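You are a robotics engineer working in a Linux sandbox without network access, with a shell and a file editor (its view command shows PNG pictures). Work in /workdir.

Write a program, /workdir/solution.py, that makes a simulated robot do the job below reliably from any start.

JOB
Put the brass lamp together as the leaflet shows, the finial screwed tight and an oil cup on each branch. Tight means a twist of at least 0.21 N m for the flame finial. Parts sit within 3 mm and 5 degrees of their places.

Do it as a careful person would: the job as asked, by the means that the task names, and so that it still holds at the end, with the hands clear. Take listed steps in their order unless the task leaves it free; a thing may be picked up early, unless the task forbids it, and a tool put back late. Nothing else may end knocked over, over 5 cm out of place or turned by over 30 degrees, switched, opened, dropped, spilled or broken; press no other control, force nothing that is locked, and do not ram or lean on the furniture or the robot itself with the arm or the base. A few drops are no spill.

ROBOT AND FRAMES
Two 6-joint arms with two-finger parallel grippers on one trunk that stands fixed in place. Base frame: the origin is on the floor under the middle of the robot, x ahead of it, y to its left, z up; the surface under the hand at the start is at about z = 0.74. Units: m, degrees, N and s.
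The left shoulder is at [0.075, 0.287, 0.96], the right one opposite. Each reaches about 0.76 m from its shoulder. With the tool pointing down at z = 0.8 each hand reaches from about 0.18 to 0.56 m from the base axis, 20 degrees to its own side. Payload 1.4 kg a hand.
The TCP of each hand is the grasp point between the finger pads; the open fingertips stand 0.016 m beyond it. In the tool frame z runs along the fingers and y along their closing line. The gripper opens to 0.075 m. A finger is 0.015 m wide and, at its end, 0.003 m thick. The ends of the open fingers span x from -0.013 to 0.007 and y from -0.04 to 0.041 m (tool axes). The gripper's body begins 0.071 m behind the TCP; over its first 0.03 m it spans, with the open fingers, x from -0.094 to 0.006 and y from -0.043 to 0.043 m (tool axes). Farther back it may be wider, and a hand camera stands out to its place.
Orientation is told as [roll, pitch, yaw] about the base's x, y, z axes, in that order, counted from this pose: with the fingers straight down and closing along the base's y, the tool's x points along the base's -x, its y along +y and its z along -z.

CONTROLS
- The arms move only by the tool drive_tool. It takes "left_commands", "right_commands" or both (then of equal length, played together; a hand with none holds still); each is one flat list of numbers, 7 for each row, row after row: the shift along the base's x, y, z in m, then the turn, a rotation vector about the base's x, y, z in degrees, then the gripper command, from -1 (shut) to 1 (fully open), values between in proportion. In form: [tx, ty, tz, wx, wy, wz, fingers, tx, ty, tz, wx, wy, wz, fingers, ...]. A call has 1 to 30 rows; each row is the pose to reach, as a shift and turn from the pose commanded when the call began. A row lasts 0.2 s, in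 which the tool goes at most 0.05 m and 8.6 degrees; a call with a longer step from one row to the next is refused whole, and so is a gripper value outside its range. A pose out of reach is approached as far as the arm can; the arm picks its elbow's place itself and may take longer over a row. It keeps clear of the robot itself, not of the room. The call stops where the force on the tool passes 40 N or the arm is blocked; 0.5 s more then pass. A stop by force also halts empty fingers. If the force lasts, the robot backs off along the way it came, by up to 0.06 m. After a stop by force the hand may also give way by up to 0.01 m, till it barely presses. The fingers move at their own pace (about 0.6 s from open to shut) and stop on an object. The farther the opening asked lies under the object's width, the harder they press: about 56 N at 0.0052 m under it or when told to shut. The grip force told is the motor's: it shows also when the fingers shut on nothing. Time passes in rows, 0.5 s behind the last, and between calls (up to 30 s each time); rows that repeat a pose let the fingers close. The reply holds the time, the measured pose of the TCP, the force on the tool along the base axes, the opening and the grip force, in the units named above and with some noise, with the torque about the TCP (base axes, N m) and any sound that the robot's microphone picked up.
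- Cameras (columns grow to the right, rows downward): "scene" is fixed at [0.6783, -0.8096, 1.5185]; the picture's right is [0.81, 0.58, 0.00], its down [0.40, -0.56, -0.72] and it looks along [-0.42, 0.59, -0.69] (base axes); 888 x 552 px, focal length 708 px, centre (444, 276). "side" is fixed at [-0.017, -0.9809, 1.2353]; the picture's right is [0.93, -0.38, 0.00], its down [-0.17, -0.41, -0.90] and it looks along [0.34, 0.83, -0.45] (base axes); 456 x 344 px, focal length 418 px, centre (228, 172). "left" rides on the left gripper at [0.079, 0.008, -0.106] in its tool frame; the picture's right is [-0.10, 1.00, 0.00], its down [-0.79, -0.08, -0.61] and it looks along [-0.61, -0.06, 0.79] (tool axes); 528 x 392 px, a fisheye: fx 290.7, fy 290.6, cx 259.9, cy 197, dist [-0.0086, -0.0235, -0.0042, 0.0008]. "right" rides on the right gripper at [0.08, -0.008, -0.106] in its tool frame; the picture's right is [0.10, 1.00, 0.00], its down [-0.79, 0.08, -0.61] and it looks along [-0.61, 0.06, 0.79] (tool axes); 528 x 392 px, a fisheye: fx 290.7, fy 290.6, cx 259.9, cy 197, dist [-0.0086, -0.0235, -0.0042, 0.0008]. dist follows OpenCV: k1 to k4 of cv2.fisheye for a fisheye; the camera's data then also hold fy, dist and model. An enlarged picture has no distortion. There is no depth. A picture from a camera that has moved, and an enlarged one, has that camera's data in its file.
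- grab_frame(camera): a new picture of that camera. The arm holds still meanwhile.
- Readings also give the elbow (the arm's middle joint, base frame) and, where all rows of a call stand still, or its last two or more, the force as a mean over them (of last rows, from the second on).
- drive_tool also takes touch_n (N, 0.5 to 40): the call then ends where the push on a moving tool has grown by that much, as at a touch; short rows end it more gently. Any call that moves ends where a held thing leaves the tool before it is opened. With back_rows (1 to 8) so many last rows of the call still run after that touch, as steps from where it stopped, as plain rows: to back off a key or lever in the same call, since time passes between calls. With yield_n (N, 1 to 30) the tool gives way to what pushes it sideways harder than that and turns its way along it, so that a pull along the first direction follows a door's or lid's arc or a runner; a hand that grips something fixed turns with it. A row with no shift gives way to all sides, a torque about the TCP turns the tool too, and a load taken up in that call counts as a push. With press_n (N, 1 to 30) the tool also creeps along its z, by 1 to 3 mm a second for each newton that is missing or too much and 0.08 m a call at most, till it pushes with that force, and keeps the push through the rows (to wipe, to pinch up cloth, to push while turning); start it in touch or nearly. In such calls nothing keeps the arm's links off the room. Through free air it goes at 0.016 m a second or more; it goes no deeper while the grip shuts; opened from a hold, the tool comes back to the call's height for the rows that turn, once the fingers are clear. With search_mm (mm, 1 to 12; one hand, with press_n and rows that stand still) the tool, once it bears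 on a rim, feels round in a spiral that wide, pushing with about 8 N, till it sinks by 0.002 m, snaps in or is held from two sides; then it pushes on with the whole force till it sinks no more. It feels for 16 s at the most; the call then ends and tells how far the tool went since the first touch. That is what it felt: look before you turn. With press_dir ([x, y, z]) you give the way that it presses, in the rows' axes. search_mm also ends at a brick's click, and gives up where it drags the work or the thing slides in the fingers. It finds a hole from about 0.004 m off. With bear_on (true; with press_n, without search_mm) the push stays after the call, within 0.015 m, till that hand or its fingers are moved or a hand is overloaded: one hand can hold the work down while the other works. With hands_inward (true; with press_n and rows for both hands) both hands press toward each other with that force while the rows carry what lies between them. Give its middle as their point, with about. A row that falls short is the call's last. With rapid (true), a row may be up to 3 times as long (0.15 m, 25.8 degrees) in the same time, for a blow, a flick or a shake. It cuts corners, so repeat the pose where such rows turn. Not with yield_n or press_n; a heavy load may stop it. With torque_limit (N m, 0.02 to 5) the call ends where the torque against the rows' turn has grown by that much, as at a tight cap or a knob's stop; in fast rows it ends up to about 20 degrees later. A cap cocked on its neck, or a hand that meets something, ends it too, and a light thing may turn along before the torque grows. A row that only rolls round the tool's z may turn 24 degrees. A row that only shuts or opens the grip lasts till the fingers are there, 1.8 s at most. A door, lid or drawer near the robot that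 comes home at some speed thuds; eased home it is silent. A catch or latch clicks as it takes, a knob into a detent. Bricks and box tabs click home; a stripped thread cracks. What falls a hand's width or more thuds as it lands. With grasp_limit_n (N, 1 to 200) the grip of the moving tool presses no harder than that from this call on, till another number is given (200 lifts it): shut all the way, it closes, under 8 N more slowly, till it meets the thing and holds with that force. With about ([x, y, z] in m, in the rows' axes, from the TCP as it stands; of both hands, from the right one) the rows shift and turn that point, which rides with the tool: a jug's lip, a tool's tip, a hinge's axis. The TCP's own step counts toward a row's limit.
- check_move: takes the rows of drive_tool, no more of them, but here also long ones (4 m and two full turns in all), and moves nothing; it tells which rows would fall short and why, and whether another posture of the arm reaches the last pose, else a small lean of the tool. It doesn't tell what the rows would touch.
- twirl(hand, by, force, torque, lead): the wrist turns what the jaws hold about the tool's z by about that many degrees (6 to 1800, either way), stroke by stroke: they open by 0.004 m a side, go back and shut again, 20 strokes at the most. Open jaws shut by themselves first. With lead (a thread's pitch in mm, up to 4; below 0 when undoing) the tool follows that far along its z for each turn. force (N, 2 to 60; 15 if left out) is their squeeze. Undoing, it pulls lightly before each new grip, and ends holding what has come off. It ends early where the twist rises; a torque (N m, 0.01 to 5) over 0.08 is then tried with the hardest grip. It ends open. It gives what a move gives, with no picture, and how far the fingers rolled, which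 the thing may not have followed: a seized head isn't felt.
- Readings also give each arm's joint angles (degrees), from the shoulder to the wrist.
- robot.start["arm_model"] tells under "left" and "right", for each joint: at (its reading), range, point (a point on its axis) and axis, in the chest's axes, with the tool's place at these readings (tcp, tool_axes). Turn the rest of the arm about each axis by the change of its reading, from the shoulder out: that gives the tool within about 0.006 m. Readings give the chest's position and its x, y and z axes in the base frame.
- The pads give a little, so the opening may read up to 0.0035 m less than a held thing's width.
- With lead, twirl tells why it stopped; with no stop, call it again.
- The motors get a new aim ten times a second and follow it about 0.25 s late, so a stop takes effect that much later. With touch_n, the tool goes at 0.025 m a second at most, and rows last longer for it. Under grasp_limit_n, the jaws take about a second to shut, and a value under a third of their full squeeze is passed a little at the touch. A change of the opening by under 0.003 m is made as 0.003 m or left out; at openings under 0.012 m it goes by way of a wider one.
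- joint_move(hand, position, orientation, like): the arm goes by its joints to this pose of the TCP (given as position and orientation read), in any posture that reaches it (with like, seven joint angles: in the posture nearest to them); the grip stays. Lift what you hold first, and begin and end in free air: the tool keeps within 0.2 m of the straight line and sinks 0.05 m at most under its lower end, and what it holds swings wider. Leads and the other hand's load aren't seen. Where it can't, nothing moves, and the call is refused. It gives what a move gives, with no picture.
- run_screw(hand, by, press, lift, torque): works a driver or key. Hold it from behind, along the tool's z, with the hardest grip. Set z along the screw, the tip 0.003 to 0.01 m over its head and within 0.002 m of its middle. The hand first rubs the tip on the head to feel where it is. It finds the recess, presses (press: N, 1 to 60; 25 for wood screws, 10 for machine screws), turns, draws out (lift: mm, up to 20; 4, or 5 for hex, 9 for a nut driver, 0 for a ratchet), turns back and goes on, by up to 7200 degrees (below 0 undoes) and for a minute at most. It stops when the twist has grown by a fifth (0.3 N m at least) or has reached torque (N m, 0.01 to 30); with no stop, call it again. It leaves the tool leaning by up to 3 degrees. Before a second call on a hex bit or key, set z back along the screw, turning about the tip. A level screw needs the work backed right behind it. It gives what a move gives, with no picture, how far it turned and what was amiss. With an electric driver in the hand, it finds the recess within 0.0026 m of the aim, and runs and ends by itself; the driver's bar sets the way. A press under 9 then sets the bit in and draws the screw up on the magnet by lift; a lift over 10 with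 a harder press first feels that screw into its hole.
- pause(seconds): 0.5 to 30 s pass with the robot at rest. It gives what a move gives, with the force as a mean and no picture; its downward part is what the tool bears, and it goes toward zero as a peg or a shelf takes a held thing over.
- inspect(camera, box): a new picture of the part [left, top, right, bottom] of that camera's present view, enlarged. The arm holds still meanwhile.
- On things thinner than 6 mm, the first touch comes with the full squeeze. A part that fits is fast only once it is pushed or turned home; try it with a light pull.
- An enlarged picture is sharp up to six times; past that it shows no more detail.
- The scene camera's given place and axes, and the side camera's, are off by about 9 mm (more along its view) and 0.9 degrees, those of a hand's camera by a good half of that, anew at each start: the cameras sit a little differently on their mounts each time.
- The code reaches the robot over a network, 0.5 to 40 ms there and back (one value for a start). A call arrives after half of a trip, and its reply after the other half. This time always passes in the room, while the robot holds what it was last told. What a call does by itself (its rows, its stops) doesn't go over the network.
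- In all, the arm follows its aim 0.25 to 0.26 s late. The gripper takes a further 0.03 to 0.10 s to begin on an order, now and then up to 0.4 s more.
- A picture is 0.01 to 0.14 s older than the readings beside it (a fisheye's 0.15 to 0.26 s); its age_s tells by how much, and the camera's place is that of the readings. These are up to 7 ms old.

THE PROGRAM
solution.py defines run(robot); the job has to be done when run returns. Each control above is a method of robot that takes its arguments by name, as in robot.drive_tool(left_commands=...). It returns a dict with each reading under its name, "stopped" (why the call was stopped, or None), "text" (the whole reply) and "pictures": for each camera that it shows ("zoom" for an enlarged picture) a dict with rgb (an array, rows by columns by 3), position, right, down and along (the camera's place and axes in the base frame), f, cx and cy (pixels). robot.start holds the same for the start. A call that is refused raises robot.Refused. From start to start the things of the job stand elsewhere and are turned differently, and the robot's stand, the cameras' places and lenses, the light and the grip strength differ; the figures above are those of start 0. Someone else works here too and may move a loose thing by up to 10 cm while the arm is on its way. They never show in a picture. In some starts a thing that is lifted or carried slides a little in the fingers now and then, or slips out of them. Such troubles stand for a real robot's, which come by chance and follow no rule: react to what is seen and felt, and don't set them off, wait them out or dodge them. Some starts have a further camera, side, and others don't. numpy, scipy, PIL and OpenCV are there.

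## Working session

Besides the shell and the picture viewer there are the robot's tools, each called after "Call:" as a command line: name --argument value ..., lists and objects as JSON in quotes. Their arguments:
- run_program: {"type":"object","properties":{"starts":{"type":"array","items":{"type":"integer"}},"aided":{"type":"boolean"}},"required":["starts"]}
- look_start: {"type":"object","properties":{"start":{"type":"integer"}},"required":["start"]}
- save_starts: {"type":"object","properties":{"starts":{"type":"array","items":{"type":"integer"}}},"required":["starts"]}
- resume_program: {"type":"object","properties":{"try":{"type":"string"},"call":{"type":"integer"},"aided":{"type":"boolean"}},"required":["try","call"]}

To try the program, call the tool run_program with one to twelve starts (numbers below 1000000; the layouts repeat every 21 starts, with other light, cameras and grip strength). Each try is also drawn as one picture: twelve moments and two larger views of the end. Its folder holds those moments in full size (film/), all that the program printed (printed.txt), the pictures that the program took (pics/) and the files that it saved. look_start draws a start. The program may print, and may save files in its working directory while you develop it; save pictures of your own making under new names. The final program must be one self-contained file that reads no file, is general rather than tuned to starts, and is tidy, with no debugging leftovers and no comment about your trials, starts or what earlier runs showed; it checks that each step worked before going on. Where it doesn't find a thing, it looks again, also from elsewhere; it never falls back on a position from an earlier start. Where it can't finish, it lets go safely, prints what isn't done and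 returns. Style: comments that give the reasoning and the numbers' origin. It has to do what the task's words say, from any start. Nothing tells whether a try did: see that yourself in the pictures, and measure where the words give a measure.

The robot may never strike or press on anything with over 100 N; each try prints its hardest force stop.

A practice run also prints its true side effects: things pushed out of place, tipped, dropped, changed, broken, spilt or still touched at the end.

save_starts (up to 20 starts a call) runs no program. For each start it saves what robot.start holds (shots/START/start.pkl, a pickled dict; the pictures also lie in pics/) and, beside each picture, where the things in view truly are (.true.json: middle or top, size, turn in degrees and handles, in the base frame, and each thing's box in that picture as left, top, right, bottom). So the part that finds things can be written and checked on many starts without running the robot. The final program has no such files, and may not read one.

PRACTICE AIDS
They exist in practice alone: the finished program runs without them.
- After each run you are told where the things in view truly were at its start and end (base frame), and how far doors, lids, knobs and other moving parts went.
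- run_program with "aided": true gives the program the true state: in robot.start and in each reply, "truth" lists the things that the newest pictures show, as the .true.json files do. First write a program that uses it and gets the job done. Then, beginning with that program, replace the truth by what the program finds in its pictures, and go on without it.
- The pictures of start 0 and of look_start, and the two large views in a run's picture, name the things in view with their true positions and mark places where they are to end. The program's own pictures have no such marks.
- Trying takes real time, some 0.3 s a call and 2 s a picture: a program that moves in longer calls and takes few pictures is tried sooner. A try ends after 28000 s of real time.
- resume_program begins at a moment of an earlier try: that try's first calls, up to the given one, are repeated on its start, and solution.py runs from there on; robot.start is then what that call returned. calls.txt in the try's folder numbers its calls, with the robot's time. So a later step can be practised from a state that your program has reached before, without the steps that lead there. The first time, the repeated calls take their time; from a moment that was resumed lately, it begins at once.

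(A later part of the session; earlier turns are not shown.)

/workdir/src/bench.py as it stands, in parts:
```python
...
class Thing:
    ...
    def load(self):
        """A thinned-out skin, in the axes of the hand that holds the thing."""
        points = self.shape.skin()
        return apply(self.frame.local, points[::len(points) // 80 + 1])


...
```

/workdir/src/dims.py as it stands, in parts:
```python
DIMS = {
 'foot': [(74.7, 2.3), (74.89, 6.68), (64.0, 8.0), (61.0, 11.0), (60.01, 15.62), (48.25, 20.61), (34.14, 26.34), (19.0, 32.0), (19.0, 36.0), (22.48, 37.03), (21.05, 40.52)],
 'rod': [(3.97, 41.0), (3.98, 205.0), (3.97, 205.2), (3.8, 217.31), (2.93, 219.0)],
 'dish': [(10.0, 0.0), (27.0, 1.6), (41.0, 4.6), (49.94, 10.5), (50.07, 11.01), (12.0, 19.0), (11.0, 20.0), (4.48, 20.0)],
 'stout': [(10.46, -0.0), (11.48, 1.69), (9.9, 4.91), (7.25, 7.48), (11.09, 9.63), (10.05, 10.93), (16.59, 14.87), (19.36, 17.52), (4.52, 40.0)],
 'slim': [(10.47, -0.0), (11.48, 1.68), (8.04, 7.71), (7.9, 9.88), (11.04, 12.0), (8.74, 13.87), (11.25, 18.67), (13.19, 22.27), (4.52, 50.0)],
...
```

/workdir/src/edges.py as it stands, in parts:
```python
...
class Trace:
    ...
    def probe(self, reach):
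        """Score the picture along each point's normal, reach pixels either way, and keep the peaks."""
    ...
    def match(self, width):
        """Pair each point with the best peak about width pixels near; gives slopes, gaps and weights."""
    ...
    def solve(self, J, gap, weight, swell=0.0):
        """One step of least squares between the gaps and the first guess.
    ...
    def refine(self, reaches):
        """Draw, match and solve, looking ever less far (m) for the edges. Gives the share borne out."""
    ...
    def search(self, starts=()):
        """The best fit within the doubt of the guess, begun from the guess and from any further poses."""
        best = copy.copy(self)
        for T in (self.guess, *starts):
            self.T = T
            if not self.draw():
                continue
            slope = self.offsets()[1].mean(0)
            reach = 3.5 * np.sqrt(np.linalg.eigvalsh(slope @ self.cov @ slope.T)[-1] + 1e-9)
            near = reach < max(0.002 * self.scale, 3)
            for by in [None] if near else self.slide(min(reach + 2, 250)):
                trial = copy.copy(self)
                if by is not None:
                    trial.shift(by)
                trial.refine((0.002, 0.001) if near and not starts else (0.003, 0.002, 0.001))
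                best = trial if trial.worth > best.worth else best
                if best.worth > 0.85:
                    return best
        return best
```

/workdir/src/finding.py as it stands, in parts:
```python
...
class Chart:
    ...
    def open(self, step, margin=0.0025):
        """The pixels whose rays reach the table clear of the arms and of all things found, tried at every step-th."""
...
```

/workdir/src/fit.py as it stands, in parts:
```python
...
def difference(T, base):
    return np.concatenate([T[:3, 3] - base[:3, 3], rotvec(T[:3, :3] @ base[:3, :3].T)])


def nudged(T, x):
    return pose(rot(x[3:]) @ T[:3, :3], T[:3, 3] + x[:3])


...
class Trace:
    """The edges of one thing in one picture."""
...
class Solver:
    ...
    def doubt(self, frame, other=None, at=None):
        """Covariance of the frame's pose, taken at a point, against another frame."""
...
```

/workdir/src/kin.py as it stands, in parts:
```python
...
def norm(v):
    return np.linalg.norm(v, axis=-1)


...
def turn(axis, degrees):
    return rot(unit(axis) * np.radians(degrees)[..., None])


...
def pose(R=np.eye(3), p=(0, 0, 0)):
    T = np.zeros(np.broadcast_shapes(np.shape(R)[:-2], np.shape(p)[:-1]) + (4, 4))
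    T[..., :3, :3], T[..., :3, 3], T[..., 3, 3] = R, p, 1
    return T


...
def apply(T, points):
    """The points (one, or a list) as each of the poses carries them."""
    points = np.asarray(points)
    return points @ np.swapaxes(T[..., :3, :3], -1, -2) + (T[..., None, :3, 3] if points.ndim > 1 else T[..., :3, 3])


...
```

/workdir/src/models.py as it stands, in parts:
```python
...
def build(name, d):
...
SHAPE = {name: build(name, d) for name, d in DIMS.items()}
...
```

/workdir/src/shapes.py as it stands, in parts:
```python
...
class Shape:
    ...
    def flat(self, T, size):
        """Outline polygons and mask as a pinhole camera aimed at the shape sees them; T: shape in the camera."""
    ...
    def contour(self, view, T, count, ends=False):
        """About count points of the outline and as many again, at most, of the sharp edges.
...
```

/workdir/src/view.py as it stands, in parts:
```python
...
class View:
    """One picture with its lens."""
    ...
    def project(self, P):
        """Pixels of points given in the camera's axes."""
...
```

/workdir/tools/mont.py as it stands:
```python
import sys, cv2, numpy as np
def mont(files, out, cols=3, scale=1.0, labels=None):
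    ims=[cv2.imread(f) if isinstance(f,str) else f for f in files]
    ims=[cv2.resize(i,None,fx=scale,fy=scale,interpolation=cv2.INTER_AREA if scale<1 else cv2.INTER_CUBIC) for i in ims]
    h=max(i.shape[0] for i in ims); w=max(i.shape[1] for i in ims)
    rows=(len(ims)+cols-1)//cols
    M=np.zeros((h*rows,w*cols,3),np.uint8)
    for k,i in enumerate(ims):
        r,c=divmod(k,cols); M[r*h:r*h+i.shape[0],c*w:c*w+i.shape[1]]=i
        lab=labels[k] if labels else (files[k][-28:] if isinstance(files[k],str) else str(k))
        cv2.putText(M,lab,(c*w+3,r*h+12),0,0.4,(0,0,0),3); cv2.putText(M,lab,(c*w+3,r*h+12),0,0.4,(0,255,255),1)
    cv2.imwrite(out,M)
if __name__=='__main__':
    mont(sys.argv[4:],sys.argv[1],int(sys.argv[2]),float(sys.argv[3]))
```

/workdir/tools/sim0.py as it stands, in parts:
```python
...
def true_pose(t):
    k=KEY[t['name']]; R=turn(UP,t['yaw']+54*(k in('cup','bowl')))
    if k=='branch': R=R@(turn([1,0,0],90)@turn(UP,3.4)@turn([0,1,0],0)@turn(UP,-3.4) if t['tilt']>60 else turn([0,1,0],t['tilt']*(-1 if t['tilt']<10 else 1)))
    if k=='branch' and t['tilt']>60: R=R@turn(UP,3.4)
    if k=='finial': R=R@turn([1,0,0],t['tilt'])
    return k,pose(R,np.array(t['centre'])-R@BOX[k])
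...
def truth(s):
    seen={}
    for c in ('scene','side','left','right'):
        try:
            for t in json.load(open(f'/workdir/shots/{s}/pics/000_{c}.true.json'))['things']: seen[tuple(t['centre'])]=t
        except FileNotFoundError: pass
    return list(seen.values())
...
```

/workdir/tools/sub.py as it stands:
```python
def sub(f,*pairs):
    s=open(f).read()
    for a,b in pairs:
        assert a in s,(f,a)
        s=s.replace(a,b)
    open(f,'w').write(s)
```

View /workdir/v/m.png

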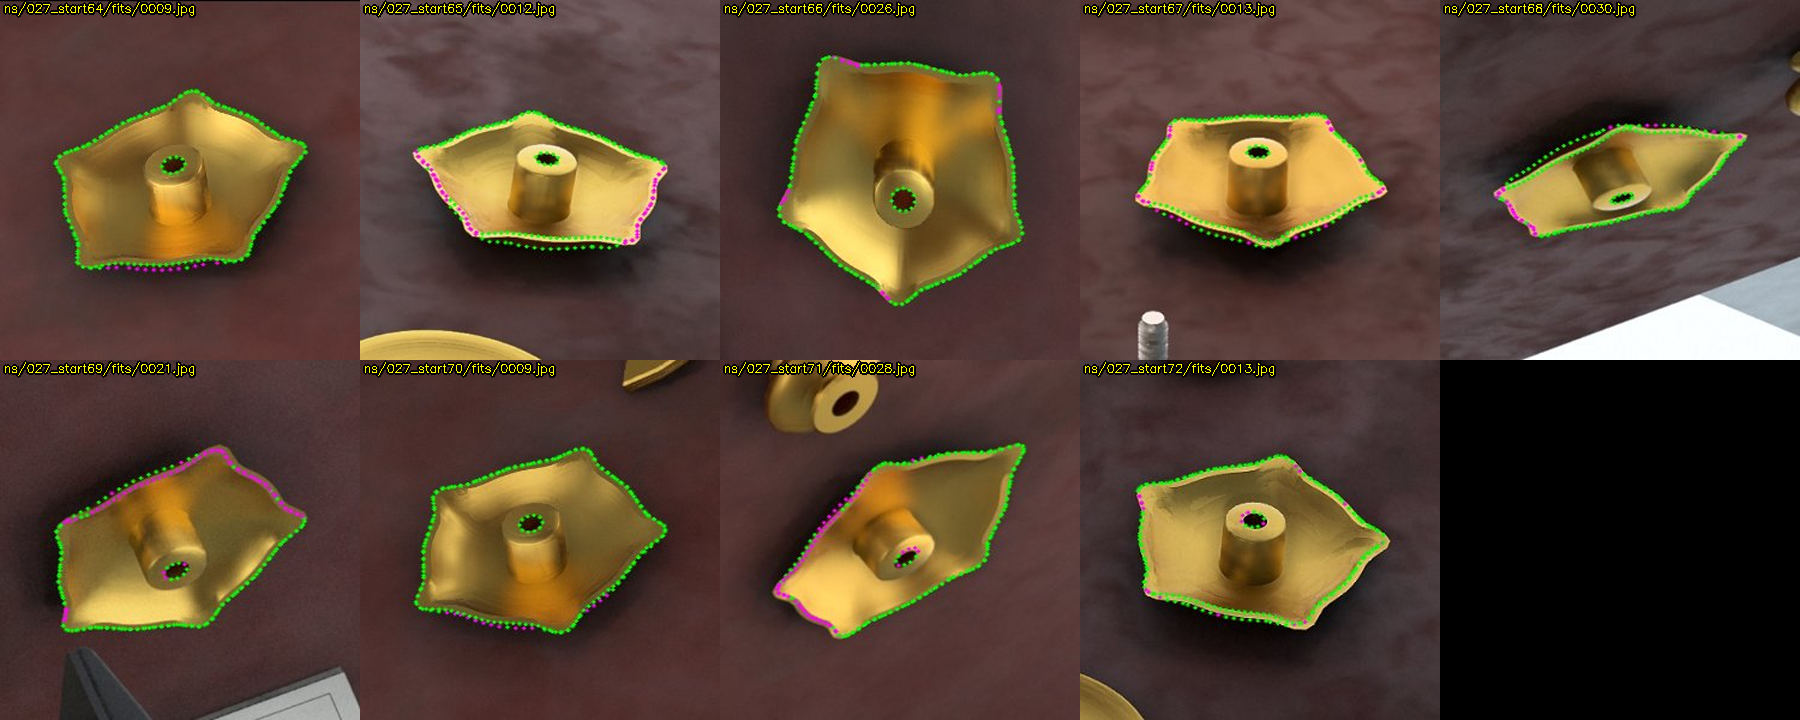

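```bash
cd /workdir; cat runs/027_start63/pics/026_zoom.json; echo; cat tools/sim0.py; python3 - <<'E'
import json
for t in json.load(open('/workdir/shots/0/pics/000_scene.true.json')) if 1 else []:
    pass
E
ls shots/0 shots/0/pics; python3 -c "
import json,glob
d=json.load(open(glob.glob('/workdir/shots/0/pics/*scene.true.json')[0]))
d=d if isinstance(d,list) else d.get('things',d)
for t in d[:8]: print({k:v for k,v in t.items() if k!='box'})
"
```

```text
{"position": [0.7252, 0.5101, 1.554], "right": [-0.8356, 0.5494, 0.0], "down": [0.4064, 0.6181, -0.673], "along": [-0.3697, -0.5623, -0.7397], "f": 2919.7, "cx": 104.1, "cy": -511.3, "age_s": 0.043}
import sys; sys.path[:0]=['/workdir/src','/workdir/tools']
from job import *
import pickle, json, time
from mont import mont
DEV.on=False
KEY={'lamp foot':'foot','drip dish':'dish','stout lamp stem':'stout','branch ring':'ring','slim lamp stem':'slim','star oil bowl':'bowl','lamp bead':'bead','lamp branch':'branch','small oil cup':'cup','flame finial':'finial'}
BOX={'foot':(0,0,.1095),'dish':(0,0,.01),'stout':(0,0,.02),'ring':(0,0,.009),'slim':(0,0,.025),'bowl':(0,0,.013),'bead':(0,0,.007),'branch':(.032,0,.0085),'cup':(0,0,.014),'finial':(0,0,.03)}
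def true_pose(t):
    k=KEY[t['name']]; R=turn(UP,t['yaw']+54*(k in('cup','bowl')))
    if k=='branch': R=R@(turn([1,0,0],90)@turn(UP,3.4)@turn([0,1,0],0)@turn(UP,-3.4) if t['tilt']>60 else turn([0,1,0],t['tilt']*(-1 if t['tilt']<10 else 1)))
    if k=='branch' and t['tilt']>60: R=R@turn(UP,3.4)
    if k=='finial': R=R@turn([1,0,0],t['tilt'])
    return k,pose(R,np.array(t['centre'])-R@BOX[k])
class Fake:
    def __init__(self,s): self.start=pickle.load(open(f'/workdir/shots/{s}/start.pkl','rb'))
def truth(s):
    seen={}
    for c in ('scene','side','left','right'):
        try:
            for t in json.load(open(f'/workdir/shots/{s}/pics/000_{c}.true.json'))['things']: seen[tuple(t['centre'])]=t
        except FileNotFoundError: pass
    return list(seen.values())
def fake(s):
    b=Bench(Fake(s))
    for t in truth(s):
        k,T=true_pose(t); b.things.append(Thing(b,k,T,doubt(.001,1))); b.things[-1].lost=False
    return b
shots/0:
pics
start.pkl

shots/0/pics:
000_left.json
000_left.png
000_left.true.json
000_right.json
000_right.png
000_right.true.json
000_scene.json
000_scene.png
000_scene.true.json
000_side.json
000_side.png
000_side.true.json
{'name': 'lamp foot', 'centre': [0.293, -0.113, 0.849], 'size': [0.15, 0.15, 0.219], 'yaw': 173.0, 'tilt': 0, 'foot_top_z': [0.74, 0.959]}
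{'name': 'drip dish', 'centre': [0.48, 0.073, 0.75], 'size': [0.102, 0.097, 0.02], 'yaw': -162.0, 'tilt': 0, 'foot_top_z': [0.74, 0.76]}
{'name': 'stout lamp stem', 'centre': [0.252, 0.227, 0.76], 'size': [0.04, 0.035, 0.04], 'yaw': -108.0, 'tilt': 0, 'foot_top_z': [0.74, 0.78]}
{'name': 'branch ring', 'centre': [0.364, 0.075, 0.749], 'size': [0.057, 0.057, 0.018], 'yaw': 166.0, 'tilt': 0, 'foot_top_z': [0.74, 0.758]}
{'name': 'slim lamp stem', 'centre': [0.486, -0.074, 0.765], 'size': [0.027, 0.023, 0.05], 'yaw': 49.0, 'tilt': 0, 'foot_top_z': [0.74, 0.79]}
{'name': 'star oil bowl', 'centre': [0.413, 0.248, 0.753], 'size': [0.097, 0.092, 0.026], 'yaw': -13.0, 'tilt': 0, 'foot_top_z': [0.74, 0.766]}
{'name': 'lamp bead', 'centre': [0.301, 0.322, 0.747], 'size': [0.03, 0.03, 0.014], 'yaw': 110.0, 'tilt': 0, 'foot_top_z': [0.74, 0.754]}
{'name': 'lamp branch', 'centre': [0.587, -0.21, 0.748], 'size': [0.076, 0.02, 0.049], 'yaw': -106.0, 'tilt': 90, 'foot_top_z': [0.736, 0.761]}
```

```bash
cd /workdir/tools; cat > t12.py <<'E'
from sim0 import *
import glob
out=[]
none=lambda eye,X:np.zeros(len(X),bool)
for s in range(63,73):
    t=[t for t in truth(s%21) if t['name']=='star oil bowl'][0]; k,T=true_pose(t); seen=[]
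    for f in sorted(glob.glob(f'/workdir/runs/027_start{s}/pics/*zoom.json'))[:260]:
        j=json.load(open(f)); rgb=cv2.imread(f[:-4]+'png')[:,:,::-1]; v=View(dict(j,rgb=rgb))
        P=apply(inv(v.read),apply(T,SHAPE[k].centre))
        if P[2]<0.05: continue
        px=v.project(P); r=v.f*0.052/norm(P)
        if r<70 or (px<r*.8).any() or (px>np.array([v.w,v.h])-r*.8).any() or any(norm(p-v.read[:3,3])<.04 for p in seen): continue
        tr=Trace(v,v.read,SHAPE[k],T,doubt(.012,2),none).search([T@pose(turn(UP,a)) for a in(-3,3)])
        if tr.quality>.55 and tr.share>.95:
            seen.append(v.read[:3,3]); out.append((f,tr.T,T)); print(f[-35:],round(tr.quality,2),round(norm(P),2),difference(tr.T,T)*[1e3,1e3,1e3,57,57,57],flush=True)
pickle.dump(out,open('../v/bowls.pkl','wb'))
E
OMP_NUM_THREADS=1 timeout 500 python3 t12.py | tail -70
```

```text
runs/027_start63/pics/026_zoom.json 1.0 0.9 [  8.9 -16.5  20.1  -0.3   0.    0.6]
runs/027_start63/pics/051_zoom.json 0.82 0.41 [-11.1   1.1   1.7   0.2   4.9  -1.4]
runs/027_start63/pics/066_zoom.json 0.86 0.58 [-3.6 11.7 -6.2  0.2 -1.1  0.8]
runs/027_start63/pics/225_zoom.json 0.82 0.43 [-12.6  -3.8  -0.8  -1.4   4.6  -2. ]
runs/027_start64/pics/024_zoom.json 0.94 0.93 [-9.4 -2.8 16.6  0.3  0.1  0.1]
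runs/027_start64/pics/064_zoom.json 0.89 0.78 [-32.7   8.7   9.1  -1.6  -1.8   4. ]
runs/027_start64/pics/258_zoom.json 0.82 0.56 [ -7.3 -23.4  15.8  -0.6   0.8  -0.6]
runs/027_start64/pics/298_zoom.json 0.71 0.51 [ 5.5 -7.2  5.1 -0.1 -0.  -1.8]
runs/027_start64/pics/333_zoom.json 0.85 0.47 [ 7.2 -6.2  2.8  0.8 -2.6 -1.6]
runs/027_start64/pics/367_zoom.json 0.81 0.42 [ 5.2 -6.3  2.5 -1.5 -0.2 -2.5]
runs/027_start64/pics/382_zoom.json 0.95 0.93 [-43.3  12.2   4.7  -1.7  -1.6   3.9]
runs/027_start65/pics/027_zoom.json 0.87 1.29 [-10.4 -14.8 -11.2  -0.5  -0.4  -0.2]
runs/027_start65/pics/057_zoom.json 0.65 0.75 [ 2.6 -1.9  7.7 -0.6 -1.3  1.7]
uns/027_start65/pics/1024_zoom.json 0.88 0.49 [-25.8   1.1 -13.   -0.8   4.    4. ]
uns/027_start65/pics/1056_zoom.json 0.75 0.45 [-22.4  14.3 -22.2   0.5   2.6   3.7]
uns/027_start65/pics/1088_zoom.json 0.97 0.41 [-20.   -6.6  -4.8  -0.8   3.9   3.9]
uns/027_start65/pics/1122_zoom.json 0.65 0.53 [-26.5  37.6 -29.9   0.8   3.4   1.6]
uns/027_start65/pics/1139_zoom.json 0.92 0.9 [-4.6 -9.5 -1.2 -1.9 -1.   1.1]
uns/027_start65/pics/1180_zoom.json 0.64 0.54 [-11.6  40.8 -31.2   1.1   0.8   3.3]
runs/027_start66/pics/030_zoom.json 0.71 2.43 [-19.    2.6   1.4  -0.4   0.4   0.5]
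runs/027_start66/pics/051_zoom.json 0.83 0.39 [-10.6  15.  -22.5   2.4  -0.   -2.5]
runs/027_start66/pics/062_zoom.json 0.94 0.46 [ 0.9 -5.2 11.8 -0.5 -0.8  0.5]
uns/027_start66/pics/1085_zoom.json 0.9 0.58 [ -9.2 -10.1   7.1  -0.9  -0.1   0.8]
runs/027_start67/pics/026_zoom.json 0.89 1.4 [-15.7 -24.6  17.9  -0.9  -0.1   0.3]
runs/027_start67/pics/058_zoom.json 0.91 0.76 [ -5.6 -10.3 -15.9  -0.7   2.7   0.3]
runs/027_start68/pics/064_zoom.json 0.88 0.77 [-13.3 -37.9 -13.3  -1.2   3.   -1.2]
uns/027_start68/pics/1132_zoom.json 0.59 1.38 [ 10.8 -16.9 -13.8  -1.1  -1.2  -1.3]
uns/027_start68/pics/1143_zoom.json 0.82 0.42 [-7.6 12.2 14.5  1.6  0.  -3.3]
runs/027_start69/pics/047_zoom.json 0.83 0.52 [  1.5   9.3 -22.4  -1.7   0.6   2.9]
uns/027_start69/pics/1052_zoom.json 0.84 1.65 [-16.  -15.2  11.5   0.8   1.    0.5]
uns/027_start69/pics/1063_zoom.json 0.9 0.56 [ 7.3 14.2 25.  -2.1 -0.7  2.8]
uns/027_start69/pics/1097_zoom.json 0.79 0.43 [-2.4 -0.9 -0.8 -4.7  1.3  1.3]
uns/027_start69/pics/1116_zoom.json 0.83 0.6 [-10.7  -5.9  -6.4  -0.    0.1  -1.2]
uns/027_start69/pics/1134_zoom.json 0.93 0.49 [ 8.9  6.4 26.6 -2.6 -0.5  2.3]
uns/027_start69/pics/1167_zoom.json 0.77 0.57 [-10.    9.7  -7.5  -2.4   1.1   2.5]
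uns/027_start69/pics/1187_zoom.json 0.93 0.77 [ -7.    2.2 -23.7  -0.8   1.9  -1.1]
runs/027_start70/pics/024_zoom.json 0.76 1.18 [-13.1  37.9   2.6   1.7   1.4   0.5]
runs/027_start70/pics/127_zoom.json 0.9 0.8 [-8.2  7.  16.2  0.6  1.2 -0. ]
runs/027_start70/pics/389_zoom.json 0.67 0.42 [ 11.9 -14.   -7.8   0.4   1.9  -0.1]
runs/027_start71/pics/026_zoom.json 0.84 1.3 [-14.5 -15.5  22.7  -2.    1.2   0.5]
runs/027_start71/pics/050_zoom.json 0.75 0.53 [-29.   14.1 -26.9   0.1   3.9   1.4]
runs/027_start71/pics/058_zoom.json 0.9 0.73 [-17.7 -17.6 -21.4  -2.9  -0.2   0.7]
uns/027_start71/pics/1007_zoom.json 0.68 0.42 [ -6.4 -29.7 -13.9  -4.3   1.8   0.5]
uns/027_start71/pics/1023_zoom.json 0.87 0.88 [-13.9   4.4 -32.5  -1.3   1.1   1.8]
uns/027_start71/pics/1045_zoom.json 0.82 0.54 [-36.1  10.4 -27.9   0.5   3.8   2.1]
runs/027_start71/pics/377_zoom.json 0.94 0.43 [ 14.    2.9 -12.6  -0.4  -0.9   2.1]
runs/027_start71/pics/725_zoom.json 0.65 0.51 [ -1.2 -30.1 -12.1  -1.4   0.9   1. ]
runs/027_start71/pics/763_zoom.json 0.82 0.44 [-23.3  -0.7 -28.2  -1.9   0.5   0.3]
runs/027_start72/pics/027_zoom.json 0.86 1.32 [-5.6 -7.9 12.2  0.   2.4  1.3]
runs/027_start72/pics/046_zoom.json 1.0 0.4 [-8.2 -3.5  6.4 -1.3  1.2  2.9]
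```

```bash
cd /workdir/src; PYTHONPATH=../tools python3 - <<'E'
from sub import sub
sub('edges.py',('''                if best.worth > 0.85:
                    return best
        return best''','''                if best.worth > 0.85:
                    return best
        return best.polished()

    def polished(self):
        """Shake a middling fit: it may have caught on the inner edge of a rim, a millimetre or two off."""
        best, draw = self, np.random.default_rng(0)
        for _ in range(8):
            if 0.4 < best.worth < 0.85:
                trial, ray = copy.copy(best), best.T[:3, 3] - self.camera[:3, 3]
                trial.T = nudged(best.T, draw.normal(0, [0.001] * 3 + [0.015, 0.015, 0.04]) + np.r_[ray, 0, 0, 0] * draw.normal(0, 0.015))
                trial.refine((0.0015, 0.001))
                best = trial if trial.worth > best.worth else best
        return best'''))
E
cd ../tools; cat > t13.py <<'E'
from sim0 import *
import models
none=lambda eye,X:np.zeros(len(X),bool)
D=pickle.load(open('../v/bowls.pkl','rb')); R=[]
for f,T,T0 in D:
    j=json.load(open(f)); v=View(dict(j,rgb=cv2.imread(f[:-4]+'png')[:,:,::-1]))
    tr=Trace(v,v.read,SHAPE['bowl'],T0,doubt(.015,2.5),none); tr.T=T; tr.refine((.001,)); q0=tr.quality
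    t0=time.time(); tr=tr.polished(); R.append((v,tr,T0)); print('%.2f>%.2f'%(q0,tr.quality),end=' ')
print(time.time()-t0)
d=list(DIMS['bowl']); flat=lambda d:np.array([x for t in d for x in t]); 
def unflat(x):
    it=iter(x); return [tuple(float(next(it)) for _ in t) for t in d]
x=flat(d); x0=x.copy(); sig=np.full(len(x),1.0); sig[[0,1,-1,-2,-3,-4,-5,-6]]=.01; sig[-2]=.2
for it in range(8):
    sh=models.build('bowl',unflat(x)); dP=np.stack([(models.build('bowl',unflat(x+.01*e)).pts-sh.pts)/.01 for e in np.eye(len(x))],-1)
    A=np.diag(1/sig**2); b=-(x-x0)/sig**2; Q=[]
    for k,(v,tr,T0) in enumerate(R):
        tr.shape=sh; tr.refine((.001,)); tr=tr.polished() if it%3==2 else tr; R[k]=v,tr,T0; Q.append(tr.quality)
        a,bb,t,px,nm,kind=sh.contour(v,inv(v.read)@tr.T,tr.POINTS,True); tr.draw(); tr.probe(max(.0012*tr.scale,3))
        if len(a)!=len(tr.X) or tr.quality<.7: continue
        J,gap,w=tr.match(.0005*tr.scale); dX=dP[a]*(1-t[:,None,None])+dP[bb]*t[:,None,None]
        Jd=np.einsum('ni,nij->nj',J[:,:3]@tr.T[:3,:3],dX); Pi=np.linalg.inv(tr.cov)
        App=J.T@(J*w[:,None])+Pi; Apd=J.T@(Jd*w[:,None]); bp=J.T@(w*gap)-Pi@difference(tr.T,tr.guess)
        A+=Jd.T@(Jd*w[:,None])-Apd.T@np.linalg.solve(App,Apd); b+=Jd.T@(w*gap)-Apd.T@np.linalg.solve(App,bp)
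    x=x+np.linalg.solve(A,b); print(np.mean(Q),np.sort(Q)[:6]*100,x[2:16])
print([tuple(round(v,2) for v in t) for t in unflat(x)])
E
OMP_NUM_THREADS=1 timeout 550 python3 t13.py
```

```text
1.00>1.00 0.83>0.83 0.85>0.85 0.82>0.83 0.94>0.94 0.88>0.88 0.86>0.86 0.71>0.71 0.85>0.86 0.81>0.83 0.94>0.94 0.86>0.86 0.65>0.87 0.88>0.88 0.76>0.87 1.00>1.00 0.71>0.79 0.95>0.95 0.68>0.69 0.69>0.73 0.83>0.84 0.97>0.97 0.90>0.90 0.90>0.90 0.91>0.91 0.87>0.87 0.59>0.62 1.00>1.00 0.86>0.86 0.83>0.85 0.90>0.90 0.79>0.82 0.82>0.82 0.94>0.94 0.80>0.92 0.93>0.93 0.78>0.78 0.88>0.88 0.65>0.68 0.83>0.83 0.73>0.75 0.90>0.90 0.72>0.74 0.86>0.86 0.79>0.84 0.94>0.94 0.65>0.66 0.81>0.81 0.85>0.85 1.00>1.00 0.00010704994201660156
0.8502384102344513 [62.9 63.8 64.9 67.3 67.5 68.2] [30.2  3.   8.9 42.  42.9 39.5 38.7 38.5 16.7 51.7 51.2 45.  43.1 43.3]
0.8413282930850983 [63.  63.1 64.1 65.  67.2 68.2] [30.3  3.   8.7 42.  42.7 39.4 38.5 38.3 16.6 51.7 51.3 45.1 43.2 43.4]
0.8643357276916503 [65.9 66.2 67.4 69.8 70.3 70.7] [30.4  3.   8.6 42.  42.4 39.1 38.2 37.9 16.5 51.7 51.3 45.1 43.2 43.4]
0.8681596601009369 [64.9 65.8 67.3 67.3 69.9 72.6] [30.6  3.   8.5 42.  42.4 39.  38.1 37.8 16.4 51.8 51.5 45.2 43.3 43.5]
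0.8673549926280976 [64.  65.4 65.9 67.6 70.  74.5] [30.6  2.9  8.5 42.  42.4 38.9 37.9 37.6 16.3 51.8 51.5 45.2 43.3 43.5]
0.8748021125793457 [63.6 65.8 68.2 71.8 72.3 77.5] [30.7  3.   8.5 42.  42.3 38.8 37.7 37.4 16.3 51.7 51.4 45.1 43.2 43.4]
0.8753712368011475 [63.3 64.3 68.8 71.2 73.2 76.7] [30.8  3.   8.6 42.  42.4 38.8 37.6 37.3 16.3 51.7 51.4 45.1 43.2 43.4]
0.8757410144805908 [64.7 65.2 65.6 71.9 73.9 75.6] [30.8  3.   8.7 42.  42.4 38.8 37.6 37.2 16.3 51.7 51.4 45.1 43.2 43.4]
[(12.0, 0.0), (30.83, 3.03), (8.73, 42.0, 42.41, 38.76, 37.58, 37.19), (16.29, 51.66, 51.4, 45.14, 43.23, 43.44), (12.0, 25.0), (11.0, 26.0), (4.37, 26.0)]
```

```bash
cd /workdir; cat > tools/l.sh <<'E'
#!/bin/bash
# l.sh RUN_startS from to [cols] : log between two call numbers, without the chatter
awk -v a=$2 -v b=$3 '$1>=a && $1<=b' /workdir/runs/$1*/log.txt | grep -vE "guess|blob|CKPT|SURVEY${5:+|$5}" | sed 's/  */ /g' | cut -c1-${4:-130}
E
chmod +x tools/l.sh; tools/l.sh 027_start64 66 200 120 'settle' | head -90
```

```text
 68 fit#50 scene bowl q 0.89 sur 14 share 1.00 [-4.8 -0.7 0.2] 
 69 fit#51 scene dish q 0.34 sur 0 share 0.58 [-0. -0.3 -0.1] REJECTED
 69 fit#52 scene dish+ q 0.80 sur 11 share 0.56 [ 0.8 -3.5 -0.2] REJECTED
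 69 fit#53 scene dish+ q 0.84 sur 4 share 0.56 [ 0.9 -3.6 -0.2] REJECTED
 70 fit#54 scene branch q 0.94 sur 0 share 0.96 [ 0.1 -0.3 -0.2] 
 71 fit#55 scene branch q 0.91 sur 0 share 1.00 [ 0.1 -0.2 -0.1] 
 75 fit#56 scene ring q 0.98 sur 1 share 0.77 [ 0.3 -0.7 -0.6] 
 76 fixture block 2.09 [ 56.7 -18.2 74. ] 0.23
 76 fixture leaflet 1.54 [78.8 15.5 74. ] 9.98
 76 fetch dish 0.5
 76 fetch stout 0.35
 76 fetch ring 0.85
 76 fetch slim 0.26
 76 fetch branch 1.82
 76 fetch branch 1.67
 76 fetch branch 1.83
 76 fetch branch 0.41
 76 fetch bowl 0.29
 76 fetch bead 1.12
 76 fetch finial inf
 76 RELAY finial inf 0.0 inf None
 76 RAKE finial 0.43 right [ 72.6 -17.4 75.6] [-0.2 -0.6 -0.7] [ 0.9 0.5 -0. ] 72.0
 80 fit#57 right finial q 0.87 sur 0 share 1.00 [-2. -1.8 0.1] 
 84 raking [ 4. -0.1 7.5 6.3 -17.8 -2.2] [-0.1 0.5 1.4]
 86 astray right [ 11.9 6.7 15.2 12.7 -59.6 12.4] [1.9 0.7 0.8] [ 10.5 58.9 82.4 -7.8 78.5 -85.6]
 87 astray right [ 11.8 6.6 15.2 12.7 -59.6 12.4] [1.5 0.2 0.4] [ 10.5 58.9 82.4 -7.8 78.5 -85.6]
 88 TROUBLE the right arm is held up
 95 fit#58 scene bowl q 0.92 sur 1 share 1.00 [-0.7 0.5 0.8] 
 96 fit#59 scene dish q 0.34 sur 0 share 0.59 [ 0. -0.2 -0. ] REJECTED
 96 fit#60 scene dish+ q 0.77 sur 11 share 0.57 [ 0.8 -3.3 -0.1] REJECTED
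 96 fit#61 scene dish+ q 0.83 sur 3 share 0.57 [ 0.9 -3.5 -0.1] REJECTED
 97 fit#62 scene branch q 0.94 sur 0 share 0.96 [ 0.1 -0.2 -0.1] 
 98 fit#63 scene branch q 0.90 sur 0 share 1.00 [ 0. -0.1 -0.1] 
 101 fit#64 scene ring q 0.98 sur 1 share 0.74 [ 0.2 -0.5 -0.5] 
 106 fit#65 right foot q 0.93 sur 2 share 1.00 [ 1.8 -2.4 0.5] 
 107 fit#66 right bowl q 0.90 sur 4 share 1.00 [ 4. -1.3 2.1] 
 108 fit#67 right dish q 0.99 sur 15 share 1.00 [ 1.2 0.4 -0.8] 
 109 fit#68 right branch q 0.78 sur 29 share 1.00 [ 1.9 -0.7 0.4] REJECTED
 109 fit#69 right branch+ q 0.79 sur 1 share 1.00 [ 1.8 -0.5 0.8] 
 109 fit#70 right branch+ q 0.78 sur 0 share 1.00 [ 1.7 -0.5 0.9] REJECTED
 111 fit#71 right finial! q 0.93 sur 8 share 1.00 [-0.9 0.5 -1.1] 
 111 FOUND finial right ok d [10.9 -1.7 -2.4] yaw 2 up [ 0.2 1. -0.2] true [ 0. 1. -0.2]
 111 fetch finial 3.14
 111 fetch cup 0.21
 111 fetch cup 0.23
 111 fetch cup inf
 111 RELAY cup inf 0.0 2.87 ('left', np.float64(0.0))
 117 fit#72 left cup q 0.95 sur 8 share 1.00 [-0.5 -1.1 14.1] 
 120 fit#73 left cup q 0.96 sur 1 share 1.00 [-0.3 0.8 0.4] 
 125 before close [ 0.3 0.5 0.5 -0.2 2.5 -1.5]
 126 closed 5.2 6.5
 129 fit#74 left cup q 0.59 sur 7 share 0.88 [-1.3 -0.9 3.2] REJECTED
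 129 fit#75 left cup+ q 0.67 sur 3 share 0.88 [-1.1 -0.2 3.6] REJECTED
 129 fit#76 left cup+ q 0.65 sur 3 share 0.94 [-2.9 8.5 5.2] REJECTED
 129 fit#77 left cup+ q 0.93 sur 2 share 0.91 [4.9 0.6 4.2] 
 129 in hand 5.1 [ 0.7 6.3 0.4 -15.1 1.5 6. ]
 129 put down cup [39.4 -5.2 74. ] 60.0 [0. 0. 1.]
 132 fit#78 left cup q 0.90 sur 0 share 0.93 [-0.1 0.2 -0.1] 
 136 down 4.0 [ 0.7 0.3 3.9 -1.7 1.2 7.6] [ 0.2 0.7 -0.7]
 138 down -1.0 [ 1.8 -0.9 2.3 -4.5 -3.8 4.8] [0.2 0.7 0.9]
 140 down -6.0 [ 4.8 -4.3 2.1 -21.9 -18.4 7.1] [0. 0.8 1.3]
 146 fit#79 left cup q 0.91 sur 5 share 1.00 [ 1.6 -2.4 2.4] 
 146 fetch cup 0.33
 146 fetch cup 0.23
 147 PLAN dish 0.91 ('left', np.int64(339), np.int64(21)) 0
 151 fit#80 left dish q 0.71 sur 6 share 1.00 [ 0.6 4.9 -2. ] 
 151 fit#81 left dish+ q 0.78 sur 5 share 1.00 [-0.3 6.2 -1.6] 
 151 fit#82 left dish+ q 1.00 sur 2 share 1.00 [-0.7 6.6 -1.4] 
 156 fit#83 left dish q 0.95 sur 2 share 1.00 [-0.1 0.4 -1.3] 
 161 before close [ 0.8 -0.4 -0.3 -0.5 -1.5 -2. ]
 162 closed 22.6 24.0
 165 fit#84 left dish q 0.94 sur 0 share 0.94 [-0.4 0.1 -0.2] 
 165 in hand 22.6 [ 0.6 -0.1 -0.9 0. 0.1 -0.1]
 167 face right 12 5 0.22
 170 fit#85 left tip q 0.95 sur 2 share 1.00 [-3. 0.1 -0.9] 
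 170 fit#86 left dish q 0.94 sur 0 share 0.95 [-0.1 -0. 0.1] 
 171 fit#87 right tip q 0.94 sur 5 share 1.00 [ 2.3 -5.4 2.4] 
 171 fit#88 right dish q 0.66 sur 8 share 0.86 [-4. 1.6 1.8] 
 171 fit#89 right dish+ q 0.95 sur 3 share 0.89 [-1.4 -3.4 2.4] 
 171 off [ 0.9 1.2 199.3 1. 0. -0.2] sd [19.2 11.3 10.2 4.2 5.3 28.2]
 175 astray left [ -3.6 5.4 -17.1 27.7 44.5 5.9] [-0.2 0.1 -2.2] [ 21.2 28.6 77.6 37.1 50.9 -41.5]
 176 astray left [ -3.6 5.2 -17. 26.3 43. 5.1] [-0.1 0.3 -1.8] [ 21.2 28.5 77.7 36.9 50.9 -41.5]
 179 TROUBLE the left arm is held up
 182 put down dish [ 47. -11. 74.] 0.0 [0. 0. 1.]
 187 fit#90 left dish q 0.78 sur 2 share 0.94 [-0.3 0.9 -1.4] 
 191 down 4.0 [ 5.6 -7.4 18.2 -31.8 -30. -3.1] [-2.2 1.2 2.8]
 197 fit#91 left dish q 0.36 sur 2 share 0.54 [-0.4 -5.7 0.5] REJECTED
 197 fit#92 left dish+ q 0.35 sur 2 share 0.53 [-0.6 -5.7 0.7] REJECTED
 197 fit#93 left dish+ q 0.41 sur 2 share 0.59 [-3.9 -6. 1.7] REJECTED
```

```bash
cd /workdir; tools/l.sh 027_start68 215 322 170 'settle' | head -70
```

```text
 216 lowered -1.0 14.19 [ 0.5 -0.3 2.4 -2.7 5.8 -1.6] [-1.6 0.8 1.6]
 221 fit#77 scene dish q 0.97 sur 0 share 0.79 [ 0. -0. -0.] 
 221 fit#78 scene stout q 0.94 sur 1 share 0.72 [ 0.4 -0.2 -0.2] 
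 222 fit#79 left dish q 0.90 sur 5 share 0.71 [ 0.1 -2.6 1.5] 
 222 fit#80 left stout q 0.91 sur 0 share 0.79 [-0. -0. 0.2] 
 222 seated stout [1 1 0] [ 0.4 -0.3 -0. ] 0.33
 223 PLAN ring 0.95 ('right', np.int64(1876), np.int64(2)) 0
 229 fit#81 right ring q 0.99 sur 14 share 1.00 [-3.5 4.2 3.1] 
 232 fit#82 right ring q 0.99 sur 5 share 1.00 [0.5 1.2 1.4] 
 236 before close [ 0.3 0.7 -0.1 3.6 0.5 -1.6]
 237 closed 57.1 58.0
 239 TROUBLE the right arm was stopped: stopped in row 7 (right hand): the held thing left the tool; the commanded pose is now the measured one
 249 fit#83 scene foot q 1.00 sur 0 share 0.28 [ 0. -0. -0.] 
 251 fit#84 scene foot q 1.00 sur 0 share 0.28 [ 0. -0. -0.] 
 253 fit#85 scene dish q 0.91 sur 0 share 0.30 [ 0. 0. -0.] 
 255 fit#86 scene branch q 0.56 sur 0 share 0.21 [ 0. 0. -0.] REJECTED
 255 fit#87 scene branch+ q 0.57 sur 0 share 0.21 [-0.1 0. -0. ] REJECTED
 255 fit#88 scene branch+ q 0.59 sur 0 share 0.22 [-0.2 0. -0. ] REJECTED
 260 fit#89 scene cup q 0.97 sur 2 share 1.00 [ 0.1 -0.1 0.1] 
 261 fit#90 scene cup q 0.98 sur 0 share 1.00 [-0.1 0.1 0.1] 
 263 fit#91 scene ring! q 1.00 sur 0 share 1.00 [-0. -1.6 -0. ] 
 263 FOUND ring scene ok d [-1.9 0.4 0.2] yaw 2 up [ 0. -0. -1.] true [0. 0. 1.]
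 263 PLAN ring inf None 0
 263 RELAY ring inf 0.92 inf None
 263 RAKE ring 0.99 right [28.6 -0.2 75.7] [-0.2 -0.5 -0.8] [-0.5 -0.9 -0. ] 42.0
 269 fit#92 right ring q 0.99 sur 11 share 1.00 [ 5.9 -6.1 -3.1] 
 273 raking [ 0.7 -0.4 -1.4 -1.4 4.8 -1.5] [-0.4 0.2 1.3]
 275 TROUBLE the right arm was stopped: stopped in row 5 (right hand): the force on the tool passed its limit at 40 N (the readings are from after the stop); the commande
 287 fit#93 scene foot q 1.00 sur 0 share 0.22 [-0. -0. -0.] 
 289 fit#94 scene foot q 1.00 sur 0 share 0.22 [-0. -0. -0.] 
 293 fit#95 scene branch q 0.98 sur 0 share 0.44 [ 0. 0. -0.] 
 297 fit#96 scene cup q 1.00 sur 0 share 0.41 [ 0. -0. -0.] 
 298 fit#97 scene cup q 0.97 sur 0 share 1.00 [ 0. -0. 0.] 
 300 fit#98 scene ring! q 1.00 sur 1 share 1.00 [-0.1 -0.5 0.1] 
 300 FOUND ring scene ok d [-0.4 2.3 0. ] yaw 1 up [0. 0. 1.] true [0. 0. 1.]
 300 PLAN ring 0.95 ('left', np.int64(2165), np.int64(20)) 0
 304 fit#99 left ring q 1.00 sur 5 share 1.00 [-1.8 -1.7 1.6] 
 307 fit#100 left ring q 0.99 sur 5 share 1.00 [-1.1 -2.1 0.3] 
 311 before close [-0. -0.2 -0.7 2.3 -0.7 1.6]
 312 closed 57.5 58.0
 315 fit#101 left ring q 0.91 sur 0 share 0.93 [-0.4 -0.1 0.8] 
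 315 in hand 57.5 [-1. -0. -1.1 0.2 0.1 -0.1]
 317 astray left [ -8.5 2. -17.4 24.1 59.2 -3.3] [-2.5 0.2 -3.7] [ 24.1 29.6 69.4 43.8 77.9 -19.4]
 318 astray left [ -8.4 2. -17.4 24.1 59.2 -3.3] [-1. -0.1 -4.1] [ 24.1 29.7 69.4 43.8 77.9 -19.4]
 319 TROUBLE the left arm is held up
```

```bash
cd /workdir; tools/l.sh 027_start72 68 250 210 'settle|fetch|fit#.*(scene|right)' | head -70
```

```text
 70 fit#46 left branch q 0.71 sur 3 share 1.00 [-6.9 3.5 -0.9] 
 70 fit#47 left branch+ q 0.61 sur 3 share 1.00 [-6.2 2.4 -0.9] REJECTED
 70 fit#48 left branch+ q 0.64 sur 1 share 1.00 [-6.3 1.3 -1.7] REJECTED
 73 fit#49 left branch q 0.95 sur 9 share 1.00 [ 0.7 1.5 -0.7] 
 79 before close [-0.5 2.2 -1.1 4. 2.1 0. ]
 80 closed 28.9 23.5
 83 fit#50 left branch q 0.72 sur 3 share 0.87 [-0.6 0.6 -0.6] 
 83 fit#51 left branch+ q 0.84 sur 5 share 0.87 [-3.3 2.3 -0.3] 
 83 in hand 28.9 [-1. -3.8 -0.2 -2. -1.1 -2.9]
 83 put down branch [36. 16.1 74.7] -93.43 [0.1 1. 0. ]
 85 TROUBLE the left arm was stopped: stopped in row 5 (left hand): the held thing left the tool; the commanded pose is now the measured one
 100 FOUND branch scene ok d [-2. -0.9 0.2] yaw -1 up [ 0.1 1. -0. ] true [0.1 1. 0. ]
 100 RELAY branch inf 0.0 inf None
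 100 RAKE branch 1.69 left [28. -4.1 75.7] [-0.2 0.5 -0.8] [-0. -1. -0.] 42.0
 104 SHORT left hand would fall short: row 7 (row 7: the arm would meet the robot's body; short by 0.003 m and 1.0 degrees; no clear posture reaches the last pose from here; it does with the tool turned by [12.
 104 TROUBLE the left arm would fall short
 109 RELAY branch inf 0.0 inf None
 109 RAKE branch 1.69 left [28. -4.1 75.7] [-0.2 0.5 -0.8] [-0. -1. -0.] 42.0
 115 fit#57 left branch q 0.92 sur 4 share 1.00 [ 4.5 2.2 -1.7] 
 116 SHORT left hand would fall short: row 1, 2, 3, 4 (row 1: the arm would meet the robot's body; short by 0.017 m and 1.0 degrees; another posture of the arm reaches the last pose) 4 [ 62.2 16.6 138.7 -9.2 84
 116 TROUBLE the left arm would fall short
 134 FOUND branch scene ok d [ 0. -0.1 0.3] yaw -1 up [ 0.1 1. -0. ] true [0.1 1. 0. ]
 134 RELAY branch inf 0.0 inf None
 134 RAKE branch 1.66 left [28.2 -4. 75.7] [-0.2 0.5 -0.8] [-0. -1. -0.] 42.0
 140 fit#63 left branch q 0.89 sur 1 share 1.00 [ 1.1 0.7 -0.3] 
 141 SHORT left hand would fall short: row 1, 2, 3, 4 (row 1: the arm would meet the robot's body; short by 0.016 m and 1.0 degrees; another posture of the arm reaches the last pose) 4 [ 61.6 16.6 139.1 -9.9 84
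 141 TROUBLE the left arm would fall short
 159 FOUND branch scene ok d [ 0.5 -0.1 0.3] yaw -1 up [ 0.1 1. -0. ] true [0.1 1. 0. ]
 159 RELAY branch inf 0.0 inf None
 159 RAKE branch 1.67 left [28.2 -4. 75.7] [-0.2 0.5 -0.8] [-0. -1. -0.] 42.0
 165 fit#69 left branch q 0.90 sur 0 share 1.00 [ 0.1 0.5 -0.3] 
 169 raking [-0.5 -2.1 -1.5 -7. 0.9 -1.5] [-0.5 -0.2 0. ]
 171 raked [ 1.1 38.2 0.9 -21.8 -9.2 -4. ] [ 0.5 -1.1 0.1]
 183 FOUND branch scene ok d [ 0.5 -1. 0.8] yaw -1 up [0.1 1. 0. ] true [0.1 1. 0. ]
 183 RELAY branch inf 0.0 inf None
 183 RAKE branch 2.38 right [28.6 -3.7 75.7] [-0.2 -0.5 -0.8] [-0.5 -0.9 -0. ] 42.0
 193 raking [ 0.2 -1.7 0.1 -2.2 -5.7 -2.2] [-4.2 -5. 10.2]
 195 TROUBLE the right arm was stopped: stopped in row 10 (right hand): the force on the tool passed its limit at 41 N (the readings are from after the stop); the commanded pose is now the measured one
 212 FOUND branch scene ok d [-2.6 -1.4 0.7] yaw -1 up [0.1 1. 0. ] true [0.1 1. 0. ]
 213 PLAN dish 0.93 ('left', np.int64(185), np.int64(22)) 0
 217 fit#81 left dish q 0.98 sur 6 share 1.00 [ 1.2 -0.4 -2. ] 
 220 fit#82 left dish q 0.90 sur 1 share 1.00 [ 0.5 -0.1 0.2] 
 225 before close [-0. 0.2 0. 1.5 -2.1 1.7]
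 226 closed 23.0 24.0
 229 fit#83 left dish q 0.89 sur 0 share 0.93 [-0. 0.1 -0. ] 
 229 in hand 23.0 [-0.4 0. -0. 0.1 -0.5 0. ]
 231 face right 12 20 0.27
 234 fit#84 left tip q 0.83 sur 1 share 1.00 [1.2 0. 0.7] 
 234 fit#85 left dish q 0.94 sur 0 share 0.93 [ 0. -0.2 0.1] 
 236 off [ 0.4 -1. 192.8 1. -0.2 0.1] sd [ 1.9 3.1 2.4 1.9 1.6 14.8]
 240 astray left [ -7.2 5.6 -16.8 50.8 40. -9. ] [-0.3 -0.6 -2.4] [ 45.9 22.4 86.2 31.7 57.7 -27.8]
 241 astray left [ -7. 5.7 -16.7 50.9 38.9 -7.3] [ 0.4 -0.8 -4.2] [ 45.9 22.4 86.2 31.6 57.8 -27.8]
 244 astray left [ -4.3 7.2 -16.3 48.6 35.7 -4. ] [-0.6 0.4 -3. ] [ 45.9 22.3 85. 33.3 57.9 -27.8]
 245 astray left [ -4.5 7.1 -16.3 46.9 35.5 -4.4] [-0.4 0.2 -1.6] [ 45.9 22.3 85.1 33.1 57.8 -27.8]
 246 TROUBLE the left arm is held up
 249 astray left [ -4. 6.6 -16.6 46.5 35.3 -3.3] [-0.1 1.1 -2.3] [ 45.9 22.1 83.5 34.9 58.1 -27.8]
 250 astray left [ -4. 6.6 -16.6 46.5 35.3 -3.3] [ 0.4 -0.7 -2.9] [ 45.9 22.1 83.5 34.9 58.1 -27.8]
```

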